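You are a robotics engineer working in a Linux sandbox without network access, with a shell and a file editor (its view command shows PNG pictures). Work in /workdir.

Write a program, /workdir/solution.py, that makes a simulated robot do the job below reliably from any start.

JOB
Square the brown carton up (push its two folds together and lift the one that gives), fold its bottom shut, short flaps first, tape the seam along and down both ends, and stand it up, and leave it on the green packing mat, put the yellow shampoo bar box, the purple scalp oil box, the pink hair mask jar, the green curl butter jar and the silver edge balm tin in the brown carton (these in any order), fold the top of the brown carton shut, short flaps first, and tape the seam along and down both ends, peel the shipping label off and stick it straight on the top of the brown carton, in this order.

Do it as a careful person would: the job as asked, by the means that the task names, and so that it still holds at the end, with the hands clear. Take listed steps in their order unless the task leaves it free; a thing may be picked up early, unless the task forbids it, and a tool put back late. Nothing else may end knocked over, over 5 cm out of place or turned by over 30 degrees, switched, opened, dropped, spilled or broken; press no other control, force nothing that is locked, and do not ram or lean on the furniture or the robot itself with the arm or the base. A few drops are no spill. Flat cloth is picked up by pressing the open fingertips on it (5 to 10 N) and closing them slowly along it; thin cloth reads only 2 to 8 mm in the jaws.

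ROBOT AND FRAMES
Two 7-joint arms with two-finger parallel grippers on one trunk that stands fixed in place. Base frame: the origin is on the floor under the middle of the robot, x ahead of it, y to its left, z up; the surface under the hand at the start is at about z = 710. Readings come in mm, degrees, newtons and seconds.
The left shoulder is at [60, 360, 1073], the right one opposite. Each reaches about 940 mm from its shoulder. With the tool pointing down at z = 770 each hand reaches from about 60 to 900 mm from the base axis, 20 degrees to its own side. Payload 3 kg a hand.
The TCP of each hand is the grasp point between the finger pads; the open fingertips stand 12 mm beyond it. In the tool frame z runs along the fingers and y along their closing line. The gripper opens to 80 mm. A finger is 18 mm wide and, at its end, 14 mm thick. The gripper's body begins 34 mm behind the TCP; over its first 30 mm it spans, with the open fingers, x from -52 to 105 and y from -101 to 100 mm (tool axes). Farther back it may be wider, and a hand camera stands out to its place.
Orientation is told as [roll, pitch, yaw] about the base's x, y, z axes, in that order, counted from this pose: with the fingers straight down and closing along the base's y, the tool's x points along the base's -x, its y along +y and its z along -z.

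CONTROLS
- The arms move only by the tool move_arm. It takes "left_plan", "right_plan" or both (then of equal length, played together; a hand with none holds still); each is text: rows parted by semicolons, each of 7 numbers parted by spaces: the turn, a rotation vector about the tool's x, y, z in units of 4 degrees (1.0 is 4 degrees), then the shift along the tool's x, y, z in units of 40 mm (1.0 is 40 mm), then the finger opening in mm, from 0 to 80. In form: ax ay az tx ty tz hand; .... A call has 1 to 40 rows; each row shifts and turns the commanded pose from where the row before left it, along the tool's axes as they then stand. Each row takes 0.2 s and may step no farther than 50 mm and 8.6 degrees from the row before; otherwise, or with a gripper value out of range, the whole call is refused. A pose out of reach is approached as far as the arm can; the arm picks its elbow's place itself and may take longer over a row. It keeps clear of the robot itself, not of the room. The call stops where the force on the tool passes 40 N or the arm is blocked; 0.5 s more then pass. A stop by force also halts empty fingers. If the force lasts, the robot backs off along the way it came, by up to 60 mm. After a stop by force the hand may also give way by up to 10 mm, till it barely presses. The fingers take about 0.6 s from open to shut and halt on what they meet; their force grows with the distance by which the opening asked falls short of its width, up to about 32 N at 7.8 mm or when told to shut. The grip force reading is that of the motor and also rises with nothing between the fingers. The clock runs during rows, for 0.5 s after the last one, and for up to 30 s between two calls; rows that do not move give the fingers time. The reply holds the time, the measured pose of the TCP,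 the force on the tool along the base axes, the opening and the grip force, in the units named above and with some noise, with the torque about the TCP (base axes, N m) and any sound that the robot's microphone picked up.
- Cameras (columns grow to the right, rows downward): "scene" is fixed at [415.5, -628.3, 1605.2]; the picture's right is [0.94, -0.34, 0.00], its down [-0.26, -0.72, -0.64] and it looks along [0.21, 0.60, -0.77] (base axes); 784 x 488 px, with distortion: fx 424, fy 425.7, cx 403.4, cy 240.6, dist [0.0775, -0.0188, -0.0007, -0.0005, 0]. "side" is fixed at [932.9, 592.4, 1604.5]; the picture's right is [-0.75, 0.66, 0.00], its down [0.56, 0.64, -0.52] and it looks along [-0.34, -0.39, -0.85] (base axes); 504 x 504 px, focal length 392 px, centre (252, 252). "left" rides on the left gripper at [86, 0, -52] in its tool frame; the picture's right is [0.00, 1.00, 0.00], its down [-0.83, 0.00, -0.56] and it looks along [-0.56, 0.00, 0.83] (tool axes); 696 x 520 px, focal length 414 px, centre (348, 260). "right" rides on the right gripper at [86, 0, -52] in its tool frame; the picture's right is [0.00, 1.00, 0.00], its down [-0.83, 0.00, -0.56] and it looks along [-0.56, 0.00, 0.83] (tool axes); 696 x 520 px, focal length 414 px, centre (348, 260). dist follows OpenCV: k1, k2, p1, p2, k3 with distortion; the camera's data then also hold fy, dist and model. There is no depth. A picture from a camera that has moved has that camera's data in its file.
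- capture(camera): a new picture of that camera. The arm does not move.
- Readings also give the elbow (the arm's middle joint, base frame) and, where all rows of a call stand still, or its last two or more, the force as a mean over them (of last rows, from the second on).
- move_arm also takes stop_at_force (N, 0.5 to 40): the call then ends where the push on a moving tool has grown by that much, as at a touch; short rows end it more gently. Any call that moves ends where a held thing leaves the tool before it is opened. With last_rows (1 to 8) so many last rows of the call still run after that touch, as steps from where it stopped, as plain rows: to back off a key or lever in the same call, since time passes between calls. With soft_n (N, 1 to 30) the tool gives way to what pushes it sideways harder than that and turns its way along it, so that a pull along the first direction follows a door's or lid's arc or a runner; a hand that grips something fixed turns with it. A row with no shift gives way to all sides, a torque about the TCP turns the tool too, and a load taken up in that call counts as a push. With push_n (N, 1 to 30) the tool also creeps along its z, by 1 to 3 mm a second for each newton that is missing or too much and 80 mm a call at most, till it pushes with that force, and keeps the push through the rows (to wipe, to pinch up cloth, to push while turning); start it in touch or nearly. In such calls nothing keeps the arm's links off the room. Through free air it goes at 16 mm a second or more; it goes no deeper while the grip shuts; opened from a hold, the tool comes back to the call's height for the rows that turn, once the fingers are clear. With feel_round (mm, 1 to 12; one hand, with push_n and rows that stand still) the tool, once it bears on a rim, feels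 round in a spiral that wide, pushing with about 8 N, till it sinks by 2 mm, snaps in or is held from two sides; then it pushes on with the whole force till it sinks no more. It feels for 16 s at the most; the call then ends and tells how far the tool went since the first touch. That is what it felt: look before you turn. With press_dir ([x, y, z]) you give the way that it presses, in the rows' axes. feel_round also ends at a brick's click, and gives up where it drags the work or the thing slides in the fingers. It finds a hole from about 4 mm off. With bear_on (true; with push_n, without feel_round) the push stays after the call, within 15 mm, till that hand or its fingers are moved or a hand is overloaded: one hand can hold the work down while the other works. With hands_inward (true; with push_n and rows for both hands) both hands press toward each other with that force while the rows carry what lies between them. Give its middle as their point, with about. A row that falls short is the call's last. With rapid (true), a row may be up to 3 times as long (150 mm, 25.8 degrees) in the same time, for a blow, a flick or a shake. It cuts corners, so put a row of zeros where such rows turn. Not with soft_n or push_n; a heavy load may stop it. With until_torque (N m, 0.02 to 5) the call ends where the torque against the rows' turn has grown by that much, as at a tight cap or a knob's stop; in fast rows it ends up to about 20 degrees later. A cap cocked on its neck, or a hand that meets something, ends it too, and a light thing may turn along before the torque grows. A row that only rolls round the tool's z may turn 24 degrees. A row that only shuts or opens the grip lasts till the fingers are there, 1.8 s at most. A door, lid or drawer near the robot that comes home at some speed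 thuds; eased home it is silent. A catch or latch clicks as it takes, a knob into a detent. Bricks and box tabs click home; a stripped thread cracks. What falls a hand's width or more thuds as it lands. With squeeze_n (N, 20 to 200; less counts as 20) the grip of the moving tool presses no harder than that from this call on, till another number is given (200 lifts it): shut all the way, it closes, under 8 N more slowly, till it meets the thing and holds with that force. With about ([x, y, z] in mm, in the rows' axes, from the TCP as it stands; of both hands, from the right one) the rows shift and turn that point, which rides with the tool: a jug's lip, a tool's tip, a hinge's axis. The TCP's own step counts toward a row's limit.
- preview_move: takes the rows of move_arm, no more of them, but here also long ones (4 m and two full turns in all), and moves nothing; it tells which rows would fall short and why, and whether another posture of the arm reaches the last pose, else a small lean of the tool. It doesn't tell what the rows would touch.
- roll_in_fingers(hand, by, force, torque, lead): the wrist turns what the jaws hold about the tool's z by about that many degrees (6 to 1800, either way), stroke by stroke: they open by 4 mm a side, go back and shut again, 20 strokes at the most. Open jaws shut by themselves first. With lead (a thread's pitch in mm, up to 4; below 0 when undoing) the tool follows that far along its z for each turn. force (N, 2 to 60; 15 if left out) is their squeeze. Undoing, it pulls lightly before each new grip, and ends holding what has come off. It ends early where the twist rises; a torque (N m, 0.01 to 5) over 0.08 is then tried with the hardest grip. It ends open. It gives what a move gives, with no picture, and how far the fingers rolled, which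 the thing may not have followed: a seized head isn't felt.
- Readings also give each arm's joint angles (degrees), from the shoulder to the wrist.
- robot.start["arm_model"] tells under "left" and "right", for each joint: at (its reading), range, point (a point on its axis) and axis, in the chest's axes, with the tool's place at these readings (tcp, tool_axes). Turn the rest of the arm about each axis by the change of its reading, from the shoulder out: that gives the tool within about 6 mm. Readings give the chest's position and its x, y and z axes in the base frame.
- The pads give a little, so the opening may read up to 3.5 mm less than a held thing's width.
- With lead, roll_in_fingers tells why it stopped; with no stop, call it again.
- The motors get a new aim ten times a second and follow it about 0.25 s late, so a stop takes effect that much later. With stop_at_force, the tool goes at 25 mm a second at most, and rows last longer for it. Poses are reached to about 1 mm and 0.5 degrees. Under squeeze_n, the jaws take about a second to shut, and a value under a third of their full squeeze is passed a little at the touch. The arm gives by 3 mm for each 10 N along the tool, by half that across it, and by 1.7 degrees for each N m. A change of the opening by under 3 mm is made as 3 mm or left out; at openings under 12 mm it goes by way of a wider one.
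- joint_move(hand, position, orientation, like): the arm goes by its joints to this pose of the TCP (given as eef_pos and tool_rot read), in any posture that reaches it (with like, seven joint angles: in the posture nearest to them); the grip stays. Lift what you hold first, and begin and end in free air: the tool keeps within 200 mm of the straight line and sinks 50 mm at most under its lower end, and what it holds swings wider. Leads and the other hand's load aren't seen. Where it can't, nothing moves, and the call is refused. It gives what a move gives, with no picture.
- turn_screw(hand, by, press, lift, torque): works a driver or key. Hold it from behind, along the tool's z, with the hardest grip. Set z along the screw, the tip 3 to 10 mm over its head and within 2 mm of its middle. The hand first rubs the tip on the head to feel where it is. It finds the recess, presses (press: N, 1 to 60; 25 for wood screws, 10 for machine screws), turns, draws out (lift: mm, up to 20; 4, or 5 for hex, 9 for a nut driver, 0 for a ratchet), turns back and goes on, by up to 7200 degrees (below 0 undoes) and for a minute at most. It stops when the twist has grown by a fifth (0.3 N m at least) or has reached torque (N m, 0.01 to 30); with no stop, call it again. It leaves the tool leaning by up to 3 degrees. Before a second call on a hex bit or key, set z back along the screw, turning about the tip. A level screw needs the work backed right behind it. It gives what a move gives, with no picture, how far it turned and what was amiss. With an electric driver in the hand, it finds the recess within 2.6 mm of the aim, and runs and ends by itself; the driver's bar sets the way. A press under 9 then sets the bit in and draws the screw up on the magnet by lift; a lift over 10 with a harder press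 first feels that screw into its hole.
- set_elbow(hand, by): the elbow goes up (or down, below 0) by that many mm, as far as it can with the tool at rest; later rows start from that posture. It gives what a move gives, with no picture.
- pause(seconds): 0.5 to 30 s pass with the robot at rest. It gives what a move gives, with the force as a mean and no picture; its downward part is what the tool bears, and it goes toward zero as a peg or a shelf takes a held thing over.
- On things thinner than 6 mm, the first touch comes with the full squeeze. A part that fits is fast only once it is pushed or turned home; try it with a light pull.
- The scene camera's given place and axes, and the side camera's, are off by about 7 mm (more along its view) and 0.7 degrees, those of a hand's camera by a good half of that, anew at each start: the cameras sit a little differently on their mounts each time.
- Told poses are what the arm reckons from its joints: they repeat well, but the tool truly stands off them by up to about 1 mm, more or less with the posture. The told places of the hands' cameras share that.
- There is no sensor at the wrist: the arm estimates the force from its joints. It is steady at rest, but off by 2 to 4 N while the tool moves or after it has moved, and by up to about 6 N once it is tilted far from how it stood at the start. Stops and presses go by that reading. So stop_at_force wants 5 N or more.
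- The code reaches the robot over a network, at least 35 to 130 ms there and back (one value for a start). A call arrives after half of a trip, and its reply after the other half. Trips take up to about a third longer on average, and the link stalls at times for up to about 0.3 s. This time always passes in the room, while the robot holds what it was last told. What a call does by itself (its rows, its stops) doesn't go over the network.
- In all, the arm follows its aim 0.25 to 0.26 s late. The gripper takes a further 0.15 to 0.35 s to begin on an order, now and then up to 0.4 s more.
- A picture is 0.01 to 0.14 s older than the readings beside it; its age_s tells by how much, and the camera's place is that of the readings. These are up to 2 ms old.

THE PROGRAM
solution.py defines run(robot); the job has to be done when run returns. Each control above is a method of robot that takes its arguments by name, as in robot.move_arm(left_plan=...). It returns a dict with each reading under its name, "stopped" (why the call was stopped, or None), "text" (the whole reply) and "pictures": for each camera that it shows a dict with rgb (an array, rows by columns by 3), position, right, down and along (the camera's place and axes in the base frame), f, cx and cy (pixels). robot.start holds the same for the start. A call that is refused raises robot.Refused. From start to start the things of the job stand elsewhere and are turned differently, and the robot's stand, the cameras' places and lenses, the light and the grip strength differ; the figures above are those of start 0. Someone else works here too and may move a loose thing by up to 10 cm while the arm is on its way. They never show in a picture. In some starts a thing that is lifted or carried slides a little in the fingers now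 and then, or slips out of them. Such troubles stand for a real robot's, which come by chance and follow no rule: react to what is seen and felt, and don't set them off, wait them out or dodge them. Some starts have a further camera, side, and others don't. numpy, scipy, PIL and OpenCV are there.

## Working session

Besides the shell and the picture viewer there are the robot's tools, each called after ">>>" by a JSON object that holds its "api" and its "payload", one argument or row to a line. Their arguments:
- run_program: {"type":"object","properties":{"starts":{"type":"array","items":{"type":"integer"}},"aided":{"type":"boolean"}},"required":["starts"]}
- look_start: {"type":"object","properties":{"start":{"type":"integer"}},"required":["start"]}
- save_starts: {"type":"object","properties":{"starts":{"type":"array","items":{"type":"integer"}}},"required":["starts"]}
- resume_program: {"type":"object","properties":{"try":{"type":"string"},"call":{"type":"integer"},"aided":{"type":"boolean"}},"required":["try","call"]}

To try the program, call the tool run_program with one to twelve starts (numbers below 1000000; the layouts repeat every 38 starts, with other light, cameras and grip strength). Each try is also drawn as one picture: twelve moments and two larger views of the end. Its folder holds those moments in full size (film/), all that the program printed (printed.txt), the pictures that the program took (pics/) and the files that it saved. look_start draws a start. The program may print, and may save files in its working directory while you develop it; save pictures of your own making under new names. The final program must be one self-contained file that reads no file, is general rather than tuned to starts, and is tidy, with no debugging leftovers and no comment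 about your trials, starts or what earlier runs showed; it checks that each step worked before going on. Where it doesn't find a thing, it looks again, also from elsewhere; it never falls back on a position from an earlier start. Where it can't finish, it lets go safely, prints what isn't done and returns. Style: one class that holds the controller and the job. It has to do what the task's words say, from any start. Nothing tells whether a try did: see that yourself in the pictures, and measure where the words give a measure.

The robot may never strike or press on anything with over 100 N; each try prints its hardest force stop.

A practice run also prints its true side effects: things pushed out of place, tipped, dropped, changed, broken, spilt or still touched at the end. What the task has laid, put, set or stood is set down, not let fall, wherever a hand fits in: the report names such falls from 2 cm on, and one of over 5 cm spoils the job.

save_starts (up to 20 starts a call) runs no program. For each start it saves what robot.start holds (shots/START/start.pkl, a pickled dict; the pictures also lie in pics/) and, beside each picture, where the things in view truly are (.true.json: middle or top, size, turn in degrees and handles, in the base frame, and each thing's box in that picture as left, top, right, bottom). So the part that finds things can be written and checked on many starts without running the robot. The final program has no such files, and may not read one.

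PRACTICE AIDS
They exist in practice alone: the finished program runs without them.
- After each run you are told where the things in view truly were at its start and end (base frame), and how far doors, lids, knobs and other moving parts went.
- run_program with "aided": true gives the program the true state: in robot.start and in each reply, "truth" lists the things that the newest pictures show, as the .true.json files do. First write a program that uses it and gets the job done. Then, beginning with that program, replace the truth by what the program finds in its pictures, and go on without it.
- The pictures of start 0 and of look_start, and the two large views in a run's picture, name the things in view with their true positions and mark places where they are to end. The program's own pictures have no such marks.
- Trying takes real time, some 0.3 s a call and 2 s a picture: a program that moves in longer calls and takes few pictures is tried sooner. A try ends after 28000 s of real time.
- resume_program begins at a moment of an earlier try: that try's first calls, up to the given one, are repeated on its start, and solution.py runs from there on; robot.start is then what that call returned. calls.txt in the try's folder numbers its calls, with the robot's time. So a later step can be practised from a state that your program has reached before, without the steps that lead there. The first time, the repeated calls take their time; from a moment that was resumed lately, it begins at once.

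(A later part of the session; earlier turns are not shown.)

```bash
cd /workdir; sed -n 520,1059p src/c_job.py
```

```text
            self.go(hold(50), push(-1, -15, 15))
            self.go(hold(-11), step=12)
            self.go(right=[push(-1, a) for a in angles], step=12)
            self.go([shift(0, 10, 0) @ hold(30), shift(0, 30, 0) @ hold(110), raised(push(1, -15, 15), 70), push(1, -15, 15)])
            self.go([push(1, a) for a in angles], step=12)
        self.wait(4)
        self.go(*[[push(s, a) for a in (90, 75, 60, 45)] + [raised(push(s, 40), 60)] for s in SIDES], step=15)

    def shove(self, hand, contact, outward, goal):
        """Push the carton to this place with both fingertips on one wall. Contact and outward are in the carton's frame."""
        def push(frame, gap=0.0):
            return frame @ shift(*np.multiply(outward, gap)) @ contact

        self.go(**{hand: raised(push(self.carton, 20), 110)}, jaws={hand: 80})
        self.go(**{hand: push(self.carton, 15)}, step=20)
        self.go(**{hand: [push(blend(self.carton, goal, t)) for t in (0, 0.5, 1)]}, step=6, swing=2)
        self.go(**{hand: [push(goal, 20), raised(push(goal, 20), 110)]}, step=20)
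        self.carton = goal

    # ------------------------------------------------------------------ taping

    def seam(self):
        return self.carton @ shift(0, 0, CREASE[self.shape[0]]) @ rz(180)

    def bring_in_reach(self):
        """Turn the carton to the right if the right hand could not get the gun behind it."""
        def in_reach():
            return norm(apply(taping(self.seam(), -135, -40), [0, 0, -207]) - SHOULDER * [1, -1, 1]) < 798

        def turn_right():
            contact = touch([30, WIDE + BOARD, 88], [0, 1, 0], edgewise(1, 50))
            self.shove('left', contact, [0, 1, 0], self.carton @ shift(0, -6, 0) @ rz(-6))

        if not in_reach():
            self.until(lambda: self.see_carton() and in_reach(), turn_right)

    def gun_way(self, *grips):
        """From where it is through these grasps: the gun turns about its roller, and rises only to clear what is in its way."""
        def lowest(T):
            balls = np.vstack([balls_at(T @ inv(GUN_GRIP), GUN_BALLS), hand_balls(T, 22)])
            least = max(TABLE + 30 - (balls[:, 2] - balls[:, 3]).min(), 0)
            return next((z for z in least + np.arange(0, 250, 5) if all(clearance(balls + [0, 0, z, 0], *b) > 8 for b in boxes)), 250)

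        height = CREASE[self.shape[0]] + (BOARD if self.shape[2] == 90 else 50)
        boxes = [(self.carton, [LONG + BOARD, WIDE + BOARD, height]), (self.label @ shift(*FEEDER_MIDDLE, -40), [75, 62, 40])]
        at = inv(GUN_GRIP) @ shift(*GUN_ROLLER)
        keys = [self.aim['right'], *grips]
        way = [blend(a @ at, b @ at, t) @ inv(at) for a, b in zip(keys, keys[1:]) for t in np.linspace(0, 1, 9)[1:]]
        return [raised(T, z) for T, z in zip(way, ndimage.maximum_filter1d([lowest(T) for T in way], 3))]

    def gun_grip(self, place, share=1.0):
        """The grasp on the handle, tilted left as far as the hand needs to stay over the label feeder, or a share of that."""
        def tilted(tilt):
            return place @ GUN_HANDLE @ rx(-tilt) @ inv(GUN_HANDLE) @ GUN_GRIP @ ry(1)

        for tilt in range(0, 21, 2):
            body = apply(inv(self.label) @ tilted(tilt), cuboid(range(-20, 21, 5), range(-101, 0, 5), [-34]))
            if not np.any((np.abs(body[:, :2] - FEEDER_MIDDLE) < 68).all(1) & (body[:, 2] < 2)):
                break
        return tilted(tilt * share)

    def take_gun(self):
        """The place that it is first taken from is its home, to which it goes back even if it slips from the hand."""
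        def grab():
            self.see_gun()
            grip = self.gun_grip(self.gun)
            self.go(right=[grip @ shift(0, 0, -70), grip @ shift(0, 0, -40)], jaws={'right': 50})
            self.move(right=grip, step=10, stop_at_force=14)
            if is_near(self.aim['right'], grip):
                self.go(jaws={'right': 0}, rest=4)
            if not self.holds('right'):
                raise RuntimeError('the hand missed the tape gun')
            if self.gun_home is None:
                self.gun_home = self.gun
            self.way_back['right'] = self.put_gun_back
            self.go(right=raised(grip, 40), step=15)
            if not 19 < self.opening('right') < 25:
                raise RuntimeError('the tape gun lies askew in the hand')

        self.until(lambda: self.holds('right'), grab)

    def put_gun_back(self, *via):
        home = self.gun_grip(self.gun_home, 0.7)
        way = self.gun_way(*via, raised(home, 25))
        for first in range(0, len(way), 4):
            self.go(right=way[first:first + 4], step=25)
            self.raise_elbow('right')
        self.put_down('right', [raised(home, 45)], home)

    def gun_is_home(self):
        self.see_gun()
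        return apart(self.gun, self.gun_home) < 30 and angle_between(self.gun, self.gun_home) < 15

    def tidy_gun(self):
        if not self.gun_is_home():
            self.until(self.gun_is_home, lambda: (self.take_gun(), self.put_gun_back()))
        self.gun_home = None

    def tape_seam(self):
        """Run the gun up the far wall, along the seam and down the near wall, then tip it to cut the tape."""
        seam = self.seam()
        roller = GUN_ROLLER.copy()
        tail = -45
        last = [-135, tail, 0]

        def gun(u, z, lean=0.0):
            return taping(seam, u, z, lean, roller)

        def roll(*way, step=8, rest=0):
            last[:len(way[-1])] = way[-1]
            self.go(right=[gun(*w) for w in way], step=step, swing=3, rest=rest)
            if not 19 < self.opening('right') < 27:
                raise RuntimeError('the tape gun has shifted in the hand')

        def dab(z):
            """A steady push on the far wall would only twist the gun in the jaws; a quick one makes the tape take hold."""
            rips = self.sounds.count('rip')
            for u, up in ((-107, 0), (-103, 4), (-98, 2)):
                for along in (-125, u, -125):
                    roll((along, z + up), step=30)
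                if self.sounds.count('rip') > rips:
                    return

        def press_near(z):
            return seam @ shift(89, 0, z) @ ry(25) @ shift(-9, 0, 12) @ rz(180) @ DOWN

        def press_far(z, aside=0.0):
            return seam @ rz(180) @ shift(35, 20 + aside, z) @ rx(-25) @ shift(0, -9, 12) @ edgewise(1)

        self.take_gun()
        self.go(press_near(80), jaws={'left': 68}, step=30)
        # The fingers close in step with the flaps that they push down, or one of them would drag the carton aside.
        for a in (52, 56, 60, 65, 70, 76):
            self.go(press_near(55 * cosd(a) + BOARD * sind(a)), jaws={'left': 2 * (WIDE - 55 * sind(a) + BOARD * cosd(a))}, step=12)
        self.jaws['left'] = 40
        self.bear_down('left', press_near, -3, 19, step=12)
        self.go(right=self.gun_way(shift(0, -170, 0) @ gun(-138, TABLE - seam[2, 3]), gun(-135, tail + 5)), step=25)
        try:
            self.sounds.clear()
            for z in (tail, -30, -12):
                dab(z)
            if 'rip' not in self.sounds:
                raise RuntimeError('the tape did not take hold')
            roll((-122, 28), (-96, 28), step=15, rest=2)
            free = self.force('right')[2]
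            for _ in range(3):
                roll((-94, 10), step=4, rest=2)
                missing = 9 - (self.force('right')[2] - free)
                roller[0] -= np.clip(missing / 2.2, -5, 5)
                if abs(missing) < 3:
                    break
            roll((-70, 8, 8), (0, 8, 8), step=6)
            self.go([press_near(40), shift(0, 200, 60) @ press_near(40), press_far(70, 170)], step=25)
            roll((92, 8, 10), (96, 9.5, 35), step=6)
            self.go(press_far(40), jaws={'left': 80}, step=30)
            self.bear_down('left', press_far, -3, 17)
            roll((104, 9.5, 44), (115, 8, 50), (124, 2, 62), (126, -6, 78))
            roll((114, -6, 78), (109, -38, 78), step=4)
            self.sounds.clear()
            for lean in (48, 44, 40, 36):
                roll((113, -40, lean))
                if 'snap' in self.sounds:
                    break
        finally:
            u, z, lean = last
            if abs(u) > LONG and z < 9:
                self.move(right=[gun(np.sign(u) * 135, z + 2, min(lean, 48)), gun(np.sign(u) * 145, z + 20, min(lean, 48))], step=8, swing=3)
            self.move([raised(self.aim['left'], 63), shift(0, 200, 123) @ self.aim['left']], step=25)
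        half_way = blend(gun(0, 0, 40) @ inv(GUN_GRIP), self.gun_home, 0.6)
        half_way[:3, 3] = apply(self.carton, [-150, -215, 0])
        self.put_gun_back(half_way @ shift(*-GUN_ROLLER) @ GUN_GRIP)

    def seam_is_taped(self):
        """Look at the seam from before and from behind the carton: the tape has to run along it and down both ends."""
        end = self.shape[0]
        roof, shut = (end, 90, 52), (end, 90, 90)
        self.see_carton(shut, roof)
        top = self.carton @ shift(0, 0, CREASE[end])
        hand = HANDS[int(top[1, 3] < 0)]
        views, tails = list(self.views), []
        for frame, pose in ((top @ rz(180), shift(-100, 0, 100) @ ry(8)), (top, shift(-144, 0, 135) @ ry(-11))):
            views.append(self.look_from(hand, frame @ pose @ DOWN))
            tails += list(tape_shows(views[-1], frame @ shift(-LONG - BOARD, 0, 0) @ ry(90), (10, 30), 0.04))
            self.step_back()
        seam = np.any([tape_shows(v, raised(top, BOARD), range(-95, 96, 19)) for v in views], 0)
        self.shape = shut if seam.mean() > 0.5 else roof
        return seam.all() and all(tails)

    def tape(self):
        self.until(self.seam_is_taped, lambda: (self.bring_in_reach(), self.tape_seam()))
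        self.tidy_gun()

    # ------------------------------------------------------------------ standing it up

    def stand_upright(self):
        """Tip the carton onto the left fingers, take its upper top flap with the right, and turn it over."""
        base = self.carton
        outer, height = WIDE + BOARD, CREASE['bottom'] + BOARD / 2

        def tipped(angle):
            return base @ shift(0, outer - 1.5, 0) @ rx(-angle) @ shift(0, 1.5 - outer, 0)

        def against(angle, point, normal, R):
            body = inv(base) @ tipped(angle)
            return base @ touch(apply(body, point), body[:3, :3] @ normal, R)

        def press(angle, gap):
            return against(angle, [0, outer - 16, height + gap], [0, 0, 1], edgewise(1, 22))

        def push(angle, gap=0.0):
            return against(angle, [0, -outer - gap, 162], [0, -1, 0], edgewise(-1, 45))

        def catch(angle, gap=0.0):
            if angle <= 50:
                return against(angle, [0, outer + gap, height - 22], [0, 1, 0], edgewise(1, 45))
            edge = apply(inv(base) @ tipped(angle), [0, outer, height])
            return base @ shift(*edge) @ edgewise(1, 45) @ shift(9, 0, 10)

        self.go(press(0, 50), raised(push(0, 40), 100), jaws=dict.fromkeys(HANDS, 80))
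        self.go(press(0, 5), push(0, 10), step=25)
        free = self.force('left')[2]
        self.go(press(0, -1.5), push(0, 1), step=4, rest=2)
        gap = -1.5 + np.clip((self.force('left')[2] - free - 5) * 0.3, -3, 3)
        angles = (0, 5, 10, 15, 20)
        self.go([press(a, gap) for a in angles], [push(a, 1 - a / 20) for a in angles], step=6)
        self.go([press(20, 40), shift(0, 130, 0) @ press(20, 40), shift(0, 40, 20) @ catch(41), catch(41)], step=25)
        self.go(right=[push(a) for a in (26, 32, 36, 39)], step=6)
        self.go(right=push(39, 50), step=20)
        self.go([catch(a) for a in (45, 50, 55, 60)], step=6)

        crease = shift(0, -WIDE - BOARD / 2, FLAP)
        grip = crease @ shift(0, 0, -61) @ ry(20) @ rx(180) @ DOWN
        held = tipped(60) @ crease @ rx(-22) @ inv(crease)
        self.go(right=[shift(0, -60, 90) @ held @ grip, held @ grip @ shift(0, 0, -60)], step=25)
        self.go(right=held @ grip, step=15)
        self.pinch_flap('right')
        self.go([shift(0, 45, 45) @ catch(60), shift(0, 110, 200) @ catch(60)], raised(self.aim['right'], 10), step=25)
        goal = self.spot('across')
        start, end = apply(held, [0, 0, 114]), goal[:3, 3] + [0, 0, 80]
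        path = []
        for t in np.linspace(0, 1, 7)[1:]:
            place = start * (1 - t) + end * t + [0, 0, 55 * sind(180 * t)]
            path.append(shift(*place) @ rz(yaw_of(base) * (1 - t) + 90 * t) @ rx(-82 - 98 * t) @ shift(0, 0, -114) @ grip)
        self.go(self.parking(1), path[0], step=30)
        self.go(right=path[1:], step=20, swing=5)
        self.set_down('right', 25)
        self.go(jaws={'right': 40}, rest=1)
        self.go(right=raised(self.aim['right'], 100))
        self.carton = goal

    # ------------------------------------------------------------------ filling

    def spread_longs(self):
        """Bend the long top flaps a little outward. The carton is turned for that, and back."""
        self.pinch_longs(0.0)
        self.swivel('along', (0.0, 0.0))
        frame = self.carton @ shift(0, 0, CREASE['top'])
        self.pair(lambda s, a: long_pinch(frame, -s, 62, a), (12, 24, 35), step=10, swing=4)
        self.wait(3)
        self.pair(lambda s, a: long_pinch(frame, -s, 62, a), (24, 12), step=10, swing=4)
        self.shape = SPREAD
        self.swivel('across', (12.0, 3.0))
        self.let_go_of_longs()

    def bend_shorts_out(self):
        """Lay the short top flaps flat outside, so that the hand gets down to the floor of the carton."""
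        frame = self.carton @ rz(-90) @ shift(0, 0, CREASE['top'] - 2)
        angles = [0, 15, 30, 45, 60, 75, 90, 100, 110, 120, 130, 140]
        self.pair(lambda s: raised(inner_face(frame, s, 0, 15), 100), opening=80)
        self.pair(lambda s: inner_face(frame, s, 0, 10), step=25)
        self.pair(lambda s, a: inner_face(frame, s, a), angles, step=12)
        self.wait(3)
        self.pair(lambda s, a: inner_face(frame, s, a), [125, 110, 95, 80, 65], step=15)

    def room(self, name, grip, held=False):
        """How far the left arm in this grasp stays from the carton, the other goods and what stands behind the mat."""
        balls = arm_balls(grip, self.gape(name) if not held else self.sizes[name][1])
        if balls is None:
            return -np.inf
        if held:
            length, _, height = self.sizes[name]
            balls = np.vstack([balls, [*grip[:3, 3] - [0, 0, height / 2], np.hypot(length, height) / 2]])
        boxes = [(self.carton @ shift(0, 0, 90), [LONG + 5, WIDE + 22, 90]),
                 (self.carton @ shift(0, 0, 106), [LONG + FLAP + 4, WIDE + 4, 12]),
                 (shift(self.mat[0] + 200, self.mat[1] - 115, TABLE) @ ry(36) @ shift(100, 0, 160), [100, 215, 170])]
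        boxes += [(raised(T, -self.sizes[n][2] / 2), np.array(self.sizes[n]) / 2 * (1 if 'box' in n else [0.9, 0.9, 1]))
                  for n, T in self.goods.items() if n != name]
        return min([clearance(balls, *box) for box in boxes] + [(balls[:, 2] - balls[:, 3]).min() - TABLE + 12])

    def gape(self, name):
        return min(self.sizes[name][1] + 28, 80)

    def plan_pick(self, name, place, leans=(LEAN, 0, 22, 30, 38, -13, -22, -30), tilts=(0, -12, 12, -22, 22)):
        """The score, yaw, lean and tilt of the best grasp: one with room, and like the one that loading needs."""
        length, width, _ = self.sizes[name]
        yaws = np.arange(-360, 361, 180) + yaw_of(place) if length > width else np.arange(-240, 121, 15)
        plans = [(-np.inf, 0, LEAN, 0)]
        for yaw, lean, tilt in itertools.product(filter(lambda a: wrist_allows(place, a), yaws), leans, tilts):
            grip = grasp(place, yaw, lean, tilt)
            room = self.room(name, grip) if arm_balls(self.over(grip)) is not None else -np.inf
            score = min(room, 20) + min(room - 8, 0) - 0.35 * abs(lean - LEAN) - 0.6 * abs(tilt) - 0.02 * abs(yaw)
            score -= 15 * sum(apart(grip, T) < 12 and angle_between(grip, T) < 25 for T in self.missed)
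            plans.append((score, yaw, lean, tilt))
        return max(plans)

    @staticmethod
    def over(grip):
        """A pose well above a grasp, drawn in toward the shoulder where the arm is stretched."""
        away = grip[:2, 3] - SHOULDER[:2]
        return shift(*(-away / norm(away) * np.clip(norm(away) - 760, 0, 60)), 200) @ grip

    def midway(self, yaw):
        """A pose high over the goods, with the hand turned half way to this yaw."""
        return shift(min(self.carton[0, 3] - 40, 600), self.carton[1, 3] + 290, 985) @ rz(yaw / 2) @ DOWN

    def carry(self, name, start, goal):
        """Carry one of the goods upright and low, round the others, between grasps given as x, y, yaw, lean and tilt."""
        def pose(key, lift):
            return grasp(shift(*key[:2], TABLE + lift + self.sizes[name][2]), *key[2:])

        def lowest(key):
            return next((lift for lift in range(55, 230, 15) if self.room(name, pose(key, lift), True) > 8), 1000)

        def way(via):
            keys = [start]
            for a, b in ((start, via), (via, goal)):
                keys += list(np.linspace(a, b, int((np.abs(b - a) / [24, 24, 7, 7, 7]).max()) + 2)[1:])
            lifts = ndimage.maximum_filter1d([lowest(key) for key in keys], 3)
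            near = sum(norm(key[:2] - T[:2, 3]) < 60 for key in keys for n, T in self.goods.items() if n != name)
            return lifts.sum() + 100 * near, [pose(key, min(lift, 230)) for key, lift in zip(keys, lifts)]

        start, goal = np.array(start, float), np.array(goal, float)
        spots = [(start[:2] + goal[:2]) / 2] + [(x, goal[1] + y) for x in (450, 550, 650, 750) for y in (0, 80, 160)]
        vias = [np.r_[spot, start[2] + share * (goal[2] - start[2]), start[3:]] for spot in spots for share in (0, 0.5)]
        self.go(min(map(way, vias), key=lambda w: w[0])[1], step=36)

    def pick(self, name, make_room=True):
        """Grip one of the goods with the left hand. Returns the x, y, yaw, lean and tilt of the grasp."""
        self.see_good(name)
        score, *pose = self.plan_pick(name, self.goods[name])
        if score == -np.inf:
            raise RuntimeError('the %s is out of reach' % name)
        grip = grasp(self.goods[name], *pose)
        neighbours = [n for n, T in self.goods.items() if n != name and apart(T, grip) < 75]
        if make_room and neighbours and self.room(name, grip) < 0:
            self.set_aside(neighbours[0], self.pick(neighbours[0], False))
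            return self.pick(name, False)
        self.go([self.midway(pose[0]), self.over(grip), raised(grip, 45)], jaws={'left': self.gape(name)})
        self.move(grip, step=15, stop_at_force=10)
        self.handled.append(name)
        if is_near(self.aim['left'], grip):
            self.go(jaws={'left': 0}, rest=1)
        if abs(self.opening('left') - self.sizes[name][1] + 1.5) > 5:
            self.missed.append(grip)
            raise RuntimeError('the hand missed the %s' % name)
        self.way_back['left'] = lambda: (self.lift(960, ['left']), self.put_down('left', [self.midway(pose[0]), self.over(grip)], grip))
        return (*grip[:2, 3], *pose)

    def set_aside(self, name, start):
        """Put the thing that the hand has gripped down on a free spot, where it can be taken with ease."""
        def merit(plan):
            place, yaw = plan
            return min(self.room(name, grasp(place, yaw, *start[3:])), self.plan_pick(name, place, [LEAN], [0])[0])

        spots = [(self.mat[0] + x, self.mat[1] + 172, MAT) for x in range(-115, 60, 35)] + self.vacated
        spots = [raised(shift(*p), self.sizes[name][2]) for p in spots]
        place, yaw = max(((p @ rz(a), a) for p in spots for a in range(-195, 121, 15) if wrist_allows(p, a)), key=merit)
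        grip = grasp(place, yaw, *start[3:])
        self.carry(name, start, (*place[:2, 3], yaw, *start[3:]))
        self.put_down('left', [raised(grip, 50)], grip)
        self.go([self.over(grip), self.midway(yaw)])
        self.goods[name] = place

    def load(self, name):
        """Take one of the goods and set it down in its place in the carton."""
        start = self.pick(name)
        if abs(start[3] - LEAN) > 18 or start[4]:
            self.set_aside(name, start)
            start = self.pick(name)
        along, slant, lowest = SLOTS[name]
        _, width, height = self.sizes[name]
        if name in RESTS_ON and self.sizes[RESTS_ON[name]] != GOODS[RESTS_ON[name]]:
            along, slant, lowest = *SLOTS['silver tin'][:2], 741 + GOODS[name][2]

        def slot(z, y=along, tilt=slant):
            return self.carton @ rz(-90) @ shift(7, y, z - MAT) @ rx(tilt) @ ry(LEAN) @ DOWN

        passing = MAT + CREASE['top'] + 27 + height
        expected = lowest + height - GOODS[name][2]
        self.carry(name, start, (*slot(passing, 255)[:2, 3], yaw_of(self.carton) - 90, LEAN, 0))
        self.follow_carton()
        self.go([slot(passing, 215, 0), slot(passing, 80, 0), slot(passing - 5)], step=36)
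        self.go(slot(expected + 35), step=15)
        self.move(slot(lowest), step=5, stop_at_force=6)
        if not self.holds('left') or self.aim['left'][2, 3] > expected + 28:
            raise RuntimeError('the %s did not go into the carton' % name)
        self.go(jaws={'left': width + 8}, rest=1)
        self.note_packed(name)
        self.go([slot(830), slot(970)], step=25)

    def note_packed(self, name):
        place = self.goods.pop(name)
        self.vacated.append((*place[:2, 3], place[2, 3] - self.sizes[name][2]))
        self.packed.append(name)

    def is_packed(self, name):
        """Whether this thing was let go in the carton, or else has slipped from the hand and shows in it."""
        self.see_carton()
        if name in self.goods and name in self.handled:
            view = self.look_from('left', self.carton @ rz(-90) @ shift(20, 0, 270) @ ry(22) @ DOWN)
            score, place, _ = max((find_good(view, name, self.carton[:2, 3], True, 130, MAT + z) for z in (6, 40)), key=lambda f: f[0])
            if score > 0.58 and (np.abs(apply(inv(self.carton), place[:3, 3])[:2]) < [LONG, WIDE]).all():
                self.note_packed(name)
            self.step_back()
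        return name in self.packed

    def fill(self):
        self.until(lambda: self.see_carton() == SPREAD, self.spread_longs)
        self.bring_to('across')
        self.until(lambda: self.flaps_are(OPEN_WIDE, SPREAD), self.bend_shorts_out)
        for name in GOODS:
            if name not in self.goods:
                self.see_good(name)
        for name in SLOTS:
            self.until(lambda: self.is_packed(name), lambda: self.load(name), 4)

    def raise_shorts(self):
        """Get under the short flaps, which lie flat outside, and bring them upright."""
        frame = self.carton @ rz(-90) @ shift(0, 0, CREASE['top'] - 4)

        def under(side, angle, gap=0.0, out=0.0, up=0.0):
            return outer_face(frame @ shift(0, side * out, up), side, LONG, angle, 64, np.interp(angle, [-60, 20], [35, 25]), gap)

        self.pair(lambda s: under(s, -88, 4, 28, 150), opening=80)
        self.pair(lambda s, out: under(s, -88, 4, out), [28, 0], step=25)
        self.pair(under, [-80, -65, -50, -35, -15, 0, 15, 30, 45], step=10)
        self.wait(3)
        self.pair(lambda s, v: under(s, *v), [(25,), (5,), (-15, 10), (-15, 10, 20, 90)], step=20)

    # ------------------------------------------------------------------ label

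    def peel_label(self):
        """Scoop the overhanging end of the label up between the open fingers, pinch it, and draw the label off."""
        self.see_label()
        # The edge of the label has to meet the lower pad above its groove, in which it would stick.
        scoop = (-68, -21), (-50, -21), (-50, -12), (-47.5, -1), (-41, 10), (-35, 17), (-30, 20)
        self.go(self.parking(1), lower_tip(self.label, -68, 100, 80), jaws={'left': 8, 'right': 80})
        self.go(right=lower_tip(self.label, -68, 20, 80), step=25)
        self.go(right=[lower_tip(self.label, x, z, 80) for x, z in scoop], step=8)
        for opening in (60, 40, 20, 0):
            self.go(right=lower_tip(self.label, *scoop[-1], opening), jaws={'right': opening}, step=4, rest=1)
        self.go(right=[lower_tip(self.label, x, z) for x, z in ((-20, 50), (0, 80), (0, 170))], step=10)

    def stick_label(self):
        """Lay the label along the right half of the top, and press it on."""
        top = self.carton @ shift(-3, -33, CREASE['top'] + 2)

        def dab(x, z):
            return top @ shift(x + 3, 10, z) @ rz(-15) @ rx(-30) @ shift(0, -9, 12) @ edgewise(1)

        self.peel_label()
        self.go(right=[lower_tip(top, 0, 150, 0, 50), lower_tip(top, 4, 98, 0, 45)], step=25)
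        self.go(right=[lower_tip(top, x, z, 0, 45) for x, z in ((4, 80), (-16, 56), (-27, 34), (-31, 20))], step=5)
        # The glue holds on to the lower finger, so the other hand keeps the label down while that finger draws out.
        self.go([shift(30, 150, 40) @ dab(40, 20), dab(40, 20), dab(40, 6)], step=30)
        self.bear_down('left', lambda z: dab(40, z), -2, 9, step=2)
        self.go(right=lower_tip(top, -31, 20, 16, 45), jaws={'right': 16}, step=4, rest=2)
        self.go(right=[lower_tip(top, x, z, 16, 45) for x, z in ((-55, 19), (-70, 21))], step=6)
        self.move(right=[top @ shift(0, y, z) @ inv(top) @ self.aim['right'] for y, z in ((-60, 25), (-200, 170))])
        for x in (0, -38):
            self.go([raised(self.aim['left'], 14), dab(x, 12), dab(x, 5)], step=20)
            self.bear_down('left', lambda z: dab(x, z), -2, 9, step=2)
        self.go([dab(-38, 30), shift(0, 150, 130) @ dab(0, 30)])

    def label_is_on(self):
        """Whether the label lies on the top, along the seam."""
        self.see_carton()
        top = self.carton @ shift(0, 0, CREASE['top'] + BOARD)
        view = self.look_down('right', top[:2, 3])
        fits = [fit_label(view, top @ shift(x, y, 0)) for x in (-15, 0, 15) for y in (-40, -25)]
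        steps, place = max(fits, key=lambda fit: fit[0].sum())
        self.step_back()
        return np.sort(steps)[1] > 0.15 and abs(wrap(yaw_of(place) - yaw_of(top), 90)) < 10

    def is_on_mat(self):
        corners = apply(self.carton, rectangle((-LONG - BOARD, LONG + BOARD), (-WIDE - BOARD, WIDE + BOARD)))
        return (np.abs(corners[:, :2] - self.mat) < MAT_HALF).all()

    def push_onto_mat(self):
        """A carton that was drawn over the near edge of the mat, to be within reach, is pushed back."""
        goal = on_mat(self.mat[0] - 22, self.carton[1, 3])
        self.shove('right', shift(-LONG - BOARD - 9, 0, CREASE['top'] - 12) @ DOWN, [-1, 0, 0], goal)

    # ------------------------------------------------------------------ the job

    def stand_up(self):
        self.until(lambda: self.see_carton(FLAT, LYING, TUBE) == TUBE, self.erect, 6)

    def fold_bottom(self):
        self.bring_to('tube')
        self.until(lambda: self.flaps_are(BOTTOM_SHORTS, TUBE), self.fold_shorts)
        self.bring_to('along')
        self.until(lambda: self.flaps_are(BOTTOM_ROOF, BOTTOM_SHORTS), self.fold_longs)

    def turn_upright(self):
        def is_upright():
            self.see_carton(UPRIGHT, BOTTOM_SHUT)
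            self.shape = UPRIGHT if abs(yaw_of(self.carton)) > 45 else BOTTOM_SHUT
            return self.shape == UPRIGHT

        self.until(is_upright, self.stand_upright)

    def fold_top(self):
        self.until(lambda: self.flaps_are(SPREAD, OPEN_WIDE), self.raise_shorts)
        self.until(lambda: self.flaps_are(TOP_SHORTS, SPREAD), self.fold_shorts)
        self.bring_to('along')
        self.until(lambda: self.flaps_are(TOP_ROOF, TOP_SHORTS), self.fold_longs)

    def put_label_on(self):
        self.until(self.label_is_on, self.stick_label)

    def leave_on_mat(self):
        if not self.is_on_mat():
            self.until(lambda: self.see_carton() and self.is_on_mat(), self.push_onto_mat)

    def run(self):
        steps = [('find the things', self.survey), ('square the carton up', self.stand_up), ('fold the bottom', self.fold_bottom),
                 ('tape the bottom', self.tape), ('stand the carton up', self.turn_upright), ('put the goods in', self.fill),
                 ('fold the top', self.fold_top), ('tape the top', self.tape), ('stick the label on', self.put_label_on),
                 ('leave the carton on the mat', self.leave_on_mat)]
        while steps:
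            try:
                steps[0][1]()
            except (RuntimeError, self.robot.Refused) as trouble:
                with contextlib.suppress(RuntimeError, self.robot.Refused):
                    self.draw_clear()
                print('Stopped, as %s. Not done: %s.' % (trouble, ', '.join(name for name, _ in steps)))
                return
            steps.pop(0)
        print('The carton is packed, taped and labelled.')
```

```bash
cd /workdir; for r in runs/092_start1* runs/089_start1*; do echo $r; grep -A6 -m1 'stand_upright:147[78]' $r/log.txt | grep -E '^ *[0-9]+ #' | sed -n 2,5p | sed -E 's/ (bbf|fbf|lbf|rbf|lw|rw)=[0-9]+//g' | cut -c1-190; done 2>/dev/null | head -90
```

```text
runs/092_start169
 344 #176 stand_upright:1478 [622,174,787] F[-2,1,1] M-0.07 o79.9 | [627,-53,971] F[2,-1,0] M0.2 o79.9 C[618,51,907] y1 t150 btf=2 
 349 #177 stand_upright:1483 [622,174,787] F[-3,1,0] M-0.02 o79.9 | [607,-108,868] F[2,1,-1] M-0.12 o79.9 C[619,51,906] y2 t151 btf=2 
 350 #178 stand_upright:1484 [622,174,787] F[-3,1,0] M-0.05 o79.9 | [627,-52,875] F[2,1,0] M-0.28 o79.9 C[619,51,906] y1 t151 btf=2 
 352 #179 pinch_flap:1146    [622,174,787] F[-3,1,0] M-0.04 o79.9 | [627,-52,876] F[3,1,0] M-0.17 o3.0 C[620,62,890] y1 t173 
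runs/092_start170
 333 #175 stand_upright:1478 [644,217,785] F[0,-1,-2] M-0.01 o79.8 | [643,-12,969] F[1,0,0] M0.24 o79.8 C[642,95,906] y0 t151 btf=2 
 338 #176 stand_upright:1483 [644,217,785] F[-1,0,-2] M-0.02 o79.8 | [622,-66,866] F[1,-2,-1] M0.1 o79.8 C[643,94,906] y0 t152 btf=2 
 339 #177 stand_upright:1484 [644,217,785] F[0,-1,-2] M-0.02 o79.8 | [643,-12,874] F[1,-1,0] M0.06 o79.8 C[643,94,906] y0 t152 btf=2 
 341 #178 pinch_flap:1146    [644,217,785] F[0,-1,-1] M0.0 o79.8 | [643,-12,874] F[1,-3,-1] M0.0 o3.1 C[643,105,887] y0 t174 ftf=2 
runs/092_start171
 348 #181 stand_upright:1478 [626,177,787] F[-3,-1,-1] M-0.29 o79.7 | [623,-52,969] F[3,0,2] M0.15 o79.9 C[620,53,907] y-1 t150 btf=2 
 352 #182 stand_upright:1483 [626,176,787] F[-3,0,0] M-0.2 o79.7 | [601,-107,866] F[3,0,2] M0.15 o79.9 C[621,52,906] y-1 t151 btf=2 
 354 #183 stand_upright:1484 [626,176,787] F[-3,0,0] M-0.19 o79.6 | [623,-52,873] F[2,-1,0] M-0.06 o79.9 C[621,52,906] y-1 t151 btf=2 
 356 #184 pinch_flap:1146    [626,176,787] F[-3,0,0] M-0.19 o79.7 | [623,-52,874] F[2,0,0] M0.05 o3.2 C[626,62,888] y-2 t174 
runs/092_start172
 320 #168 stand_upright:1478 [658,253,786] F[2,0,0] M0.03 o80.0 | [660,28,969] F[2,1,2] M0.19 o80.0 C[658,131,907] y0 t150 btf=3 
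 324 #169 stand_upright:1483 [658,253,785] F[1,0,-1] M-0.03 o80.0 | [640,-28,866] F[1,5,5] M0.26 o80.0 C[659,131,906] y0 t151 btf=3 
 326 #170 stand_upright:1484 [658,253,785] F[1,0,-1] M-0.04 o80.0 | [661,27,874] F[2,4,4] M0.24 o80.0 C[659,131,906] y0 t151 btf=3 
 328 #171 pinch_flap:1146    [658,253,785] F[1,0,-1] M-0.03 o80.0 | [661,27,873] F[2,4,4] M0.14 o3.2 C[659,140,887] y1 t174 
runs/092_start173
 431 #218 stand_upright:1478 [621,167,787] F[0,-2,0] M-0.11 o79.9 | [624,-58,968] F[-1,0,0] M0.03 o79.9 C[618,45,907] y0 t149 btf=3 
 435 #219 stand_upright:1483 [621,167,787] F[-1,-1,0] M-0.04 o79.9 | [602,-114,866] F[-2,2,2] M0.22 o79.9 C[619,44,907] y0 t150 btf=3 
 437 #220 stand_upright:1484 [621,167,787] F[-1,-1,0] M-0.05 o79.9 | [623,-58,872] F[-2,0,0] M0.13 o79.9 C[619,44,907] y0 t150 btf=3 
 439 #221 pinch_flap:1146    [621,167,787] F[-1,-1,0] M-0.03 o79.9 | [623,-58,873] F[-2,1,0] M0.05 o3.2 C[619,55,886] y0 t174 
runs/092_start174
 301 #155 stand_upright:1478 [626,171,786] F[0,-3,1] M-0.18 o80.0 | [630,-53,967] F[0,2,-2] M-0.09 o79.9 C[621,48,907] y1 t150 btf=3 
 305 #156 stand_upright:1483 [626,171,786] F[1,-3,0] M-0.2 o80.0 | [610,-110,865] F[1,1,1] M-0.21 o79.9 C[622,47,906] y1 t151 btf=2 
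 306 #157 stand_upright:1484 [626,171,786] F[1,-3,-1] M-0.16 o80.0 | [629,-54,871] F[1,1,0] M-0.2 o79.9 C[623,47,906] y1 t151 btf=2 
 308 #158 pinch_flap:1146    [626,171,787] F[1,-3,0] M-0.16 o80.0 | [629,-54,872] F[2,0,1] M-0.14 o4.8 C[623,57,878] y0 t173 ftf=6 
runs/092_start175
 314 #160 stand_upright:1478 [640,317,788] F[2,1,2] M-0.08 o80.0 | [640,89,971] F[1,0,-1] M0.28 o80.0 C[639,192,907] y0 t150 btf=3 
 318 #161 stand_upright:1483 [640,317,788] F[2,2,1] M0.01 o80.0 | [619,34,868] F[0,0,0] M0.09 o80.0 C[640,192,907] y0 t150 btf=2 
 320 #162 stand_upright:1484 [640,317,788] F[2,1,1] M0.01 o80.0 | [640,89,875] F[1,1,-1] M0.17 o80.0 C[640,192,907] y0 t151 btf=2 
 322 #163 pinch_flap:1146    [641,317,788] F[2,1,1] M0.03 o80.0 | [640,89,875] F[0,2,0] M0.21 o3.1 C[640,202,888] y0 t174 ftf=2 
runs/092_start176
 350 #175 stand_upright:1478 [632,170,787] F[-2,0,-1] M0.22 o79.9 | [625,-54,968] F[1,1,-1] M0.11 o79.9 C[620,47,907] y-2 t150 btf=3 
 355 #176 stand_upright:1483 [632,170,787] F[-1,0,-1] M0.27 o79.9 | [602,-110,866] F[1,4,1] M0.01 o79.9 C[621,46,907] y-2 t150 btf=3 
 356 #177 stand_upright:1484 [632,170,787] F[-1,0,-1] M0.26 o79.9 | [624,-54,872] F[1,0,-2] M-0.23 o79.9 C[621,47,906] y-2 t151 btf=3 
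 358 #178 pinch_flap:1146    [632,170,787] F[-1,0,-1] M0.24 o79.9 | [625,-55,872] F[1,1,-2] M-0.18 o3.3 C[623,59,885] y-2 t174 
runs/092_start177
 315 #156 stand_upright:1478 [620,175,786] F[-2,0,1] M-0.48 o80.1 | [626,-50,970] F[0,0,-1] M0.14 o79.8 C[617,52,907] y2 t149 btf=3 
 319 #157 stand_upright:1483 [620,175,786] F[-2,1,2] M-0.47 o80.1 | [608,-106,866] F[-2,-2,-1] M-0.11 o79.8 C[619,51,907] y2 t151 btf=2 
 322 #158 stand_upright:1484 [620,175,786] F[-3,1,1] M-0.48 o80.1 | [627,-50,875] F[-2,0,-2] M-0.16 o79.8 C[619,51,907] y2 t151 btf=2 
 324 #159 pinch_flap:1146    [620,175,786] F[-3,1,2] M-0.47 o80.1 | [627,-50,874] F[-2,-1,-2] M-0.12 o4.9 C[615,62,882] y3 t172 ftf=4 
runs/092_start178
 339 #173 stand_upright:1478 [645,258,785] F[0,0,1] M-0.27 o79.9 | [642,30,971] F[-2,1,2] M-0.11 o79.9 C[642,137,907] y-2 t150 btf=2 
 343 #174 stand_upright:1483 [645,258,785] F[-1,2,-1] M-0.21 o79.9 | [620,-25,867] F[-4,0,0] M0.14 o79.9 C[643,136,906] y-2 t151 btf=2 
 345 #175 stand_upright:1484 [645,258,785] F[-1,1,-1] M-0.13 o79.9 | [642,30,876] F[-2,2,1] M0.04 o79.9 C[643,136,906] y-2 t151 btf=2 
 347 #176 pinch_flap:1146    [645,258,785] F[-1,1,0] M-0.11 o79.9 | [642,30,876] F[-3,3,2] M0.17 o3.2 C[644,147,889] y-2 t174 
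runs/092_start179
 301 #153 stand_upright:1478 [647,305,787] F[-2,1,4] M-0.33 o79.9 | [639,79,972] F[0,-4,-1] M-0.05 o79.9 C[641,181,907] y-2 t150 btf=2 
 305 #154 stand_upright:1483 [647,305,787] F[-2,2,4] M-0.28 o79.9 | [616,24,869] F[4,-6,2] M0.12 o79.9 C[642,181,907] y-2 t151 btf=2 
 307 #155 stand_upright:1484 [647,305,787] F[-2,2,4] M-0.3 o79.9 | [638,79,876] F[3,-6,-1] M-0.14 o79.9 C[643,181,907] y-2 t151 btf=2 
 310 #156 pinch_flap:1146    [647,305,787] F[-2,1,4] M-0.29 o79.9 | [638,80,876] F[3,-6,0] M-0.17 o0.0 C[632,223,867] y-3 t180 
runs/092_start180
 309 #157 stand_upright:1478 [636,208,785] F[-2,-1,0] M0.14 o79.5 | [635,-18,970] F[0,-2,-2] M-0.13 o79.8 C[634,86,907] y0 t150 btf=2 
 313 #158 stand_upright:1483 [636,208,785] F[-2,-1,0] M0.17 o79.5 | [615,-74,867] F[-1,-4,0] M0.11 o79.8 C[634,86,906] y0 t151 btf=2 
 315 #159 stand_upright:1484 [636,208,785] F[-2,-2,0] M0.17 o79.5 | [635,-18,874] F[-1,-2,-2] M0.08 o79.8 C[634,85,906] y0 t151 btf=2 
 317 #160 pinch_flap:1146    [636,208,785] F[-2,-2,0] M0.16 o79.5 | [635,-18,874] F[-2,-2,-2] M0.04 o3.3 C[634,96,887] y0 t174 
runs/089_start152
runs/089_start153
runs/089_start155
runs/089_start159
runs/089_start161
runs/089_start162
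runs/089_start163
runs/089_start164
runs/089_start165
runs/089_start166
runs/089_start167
runs/089_start168
```

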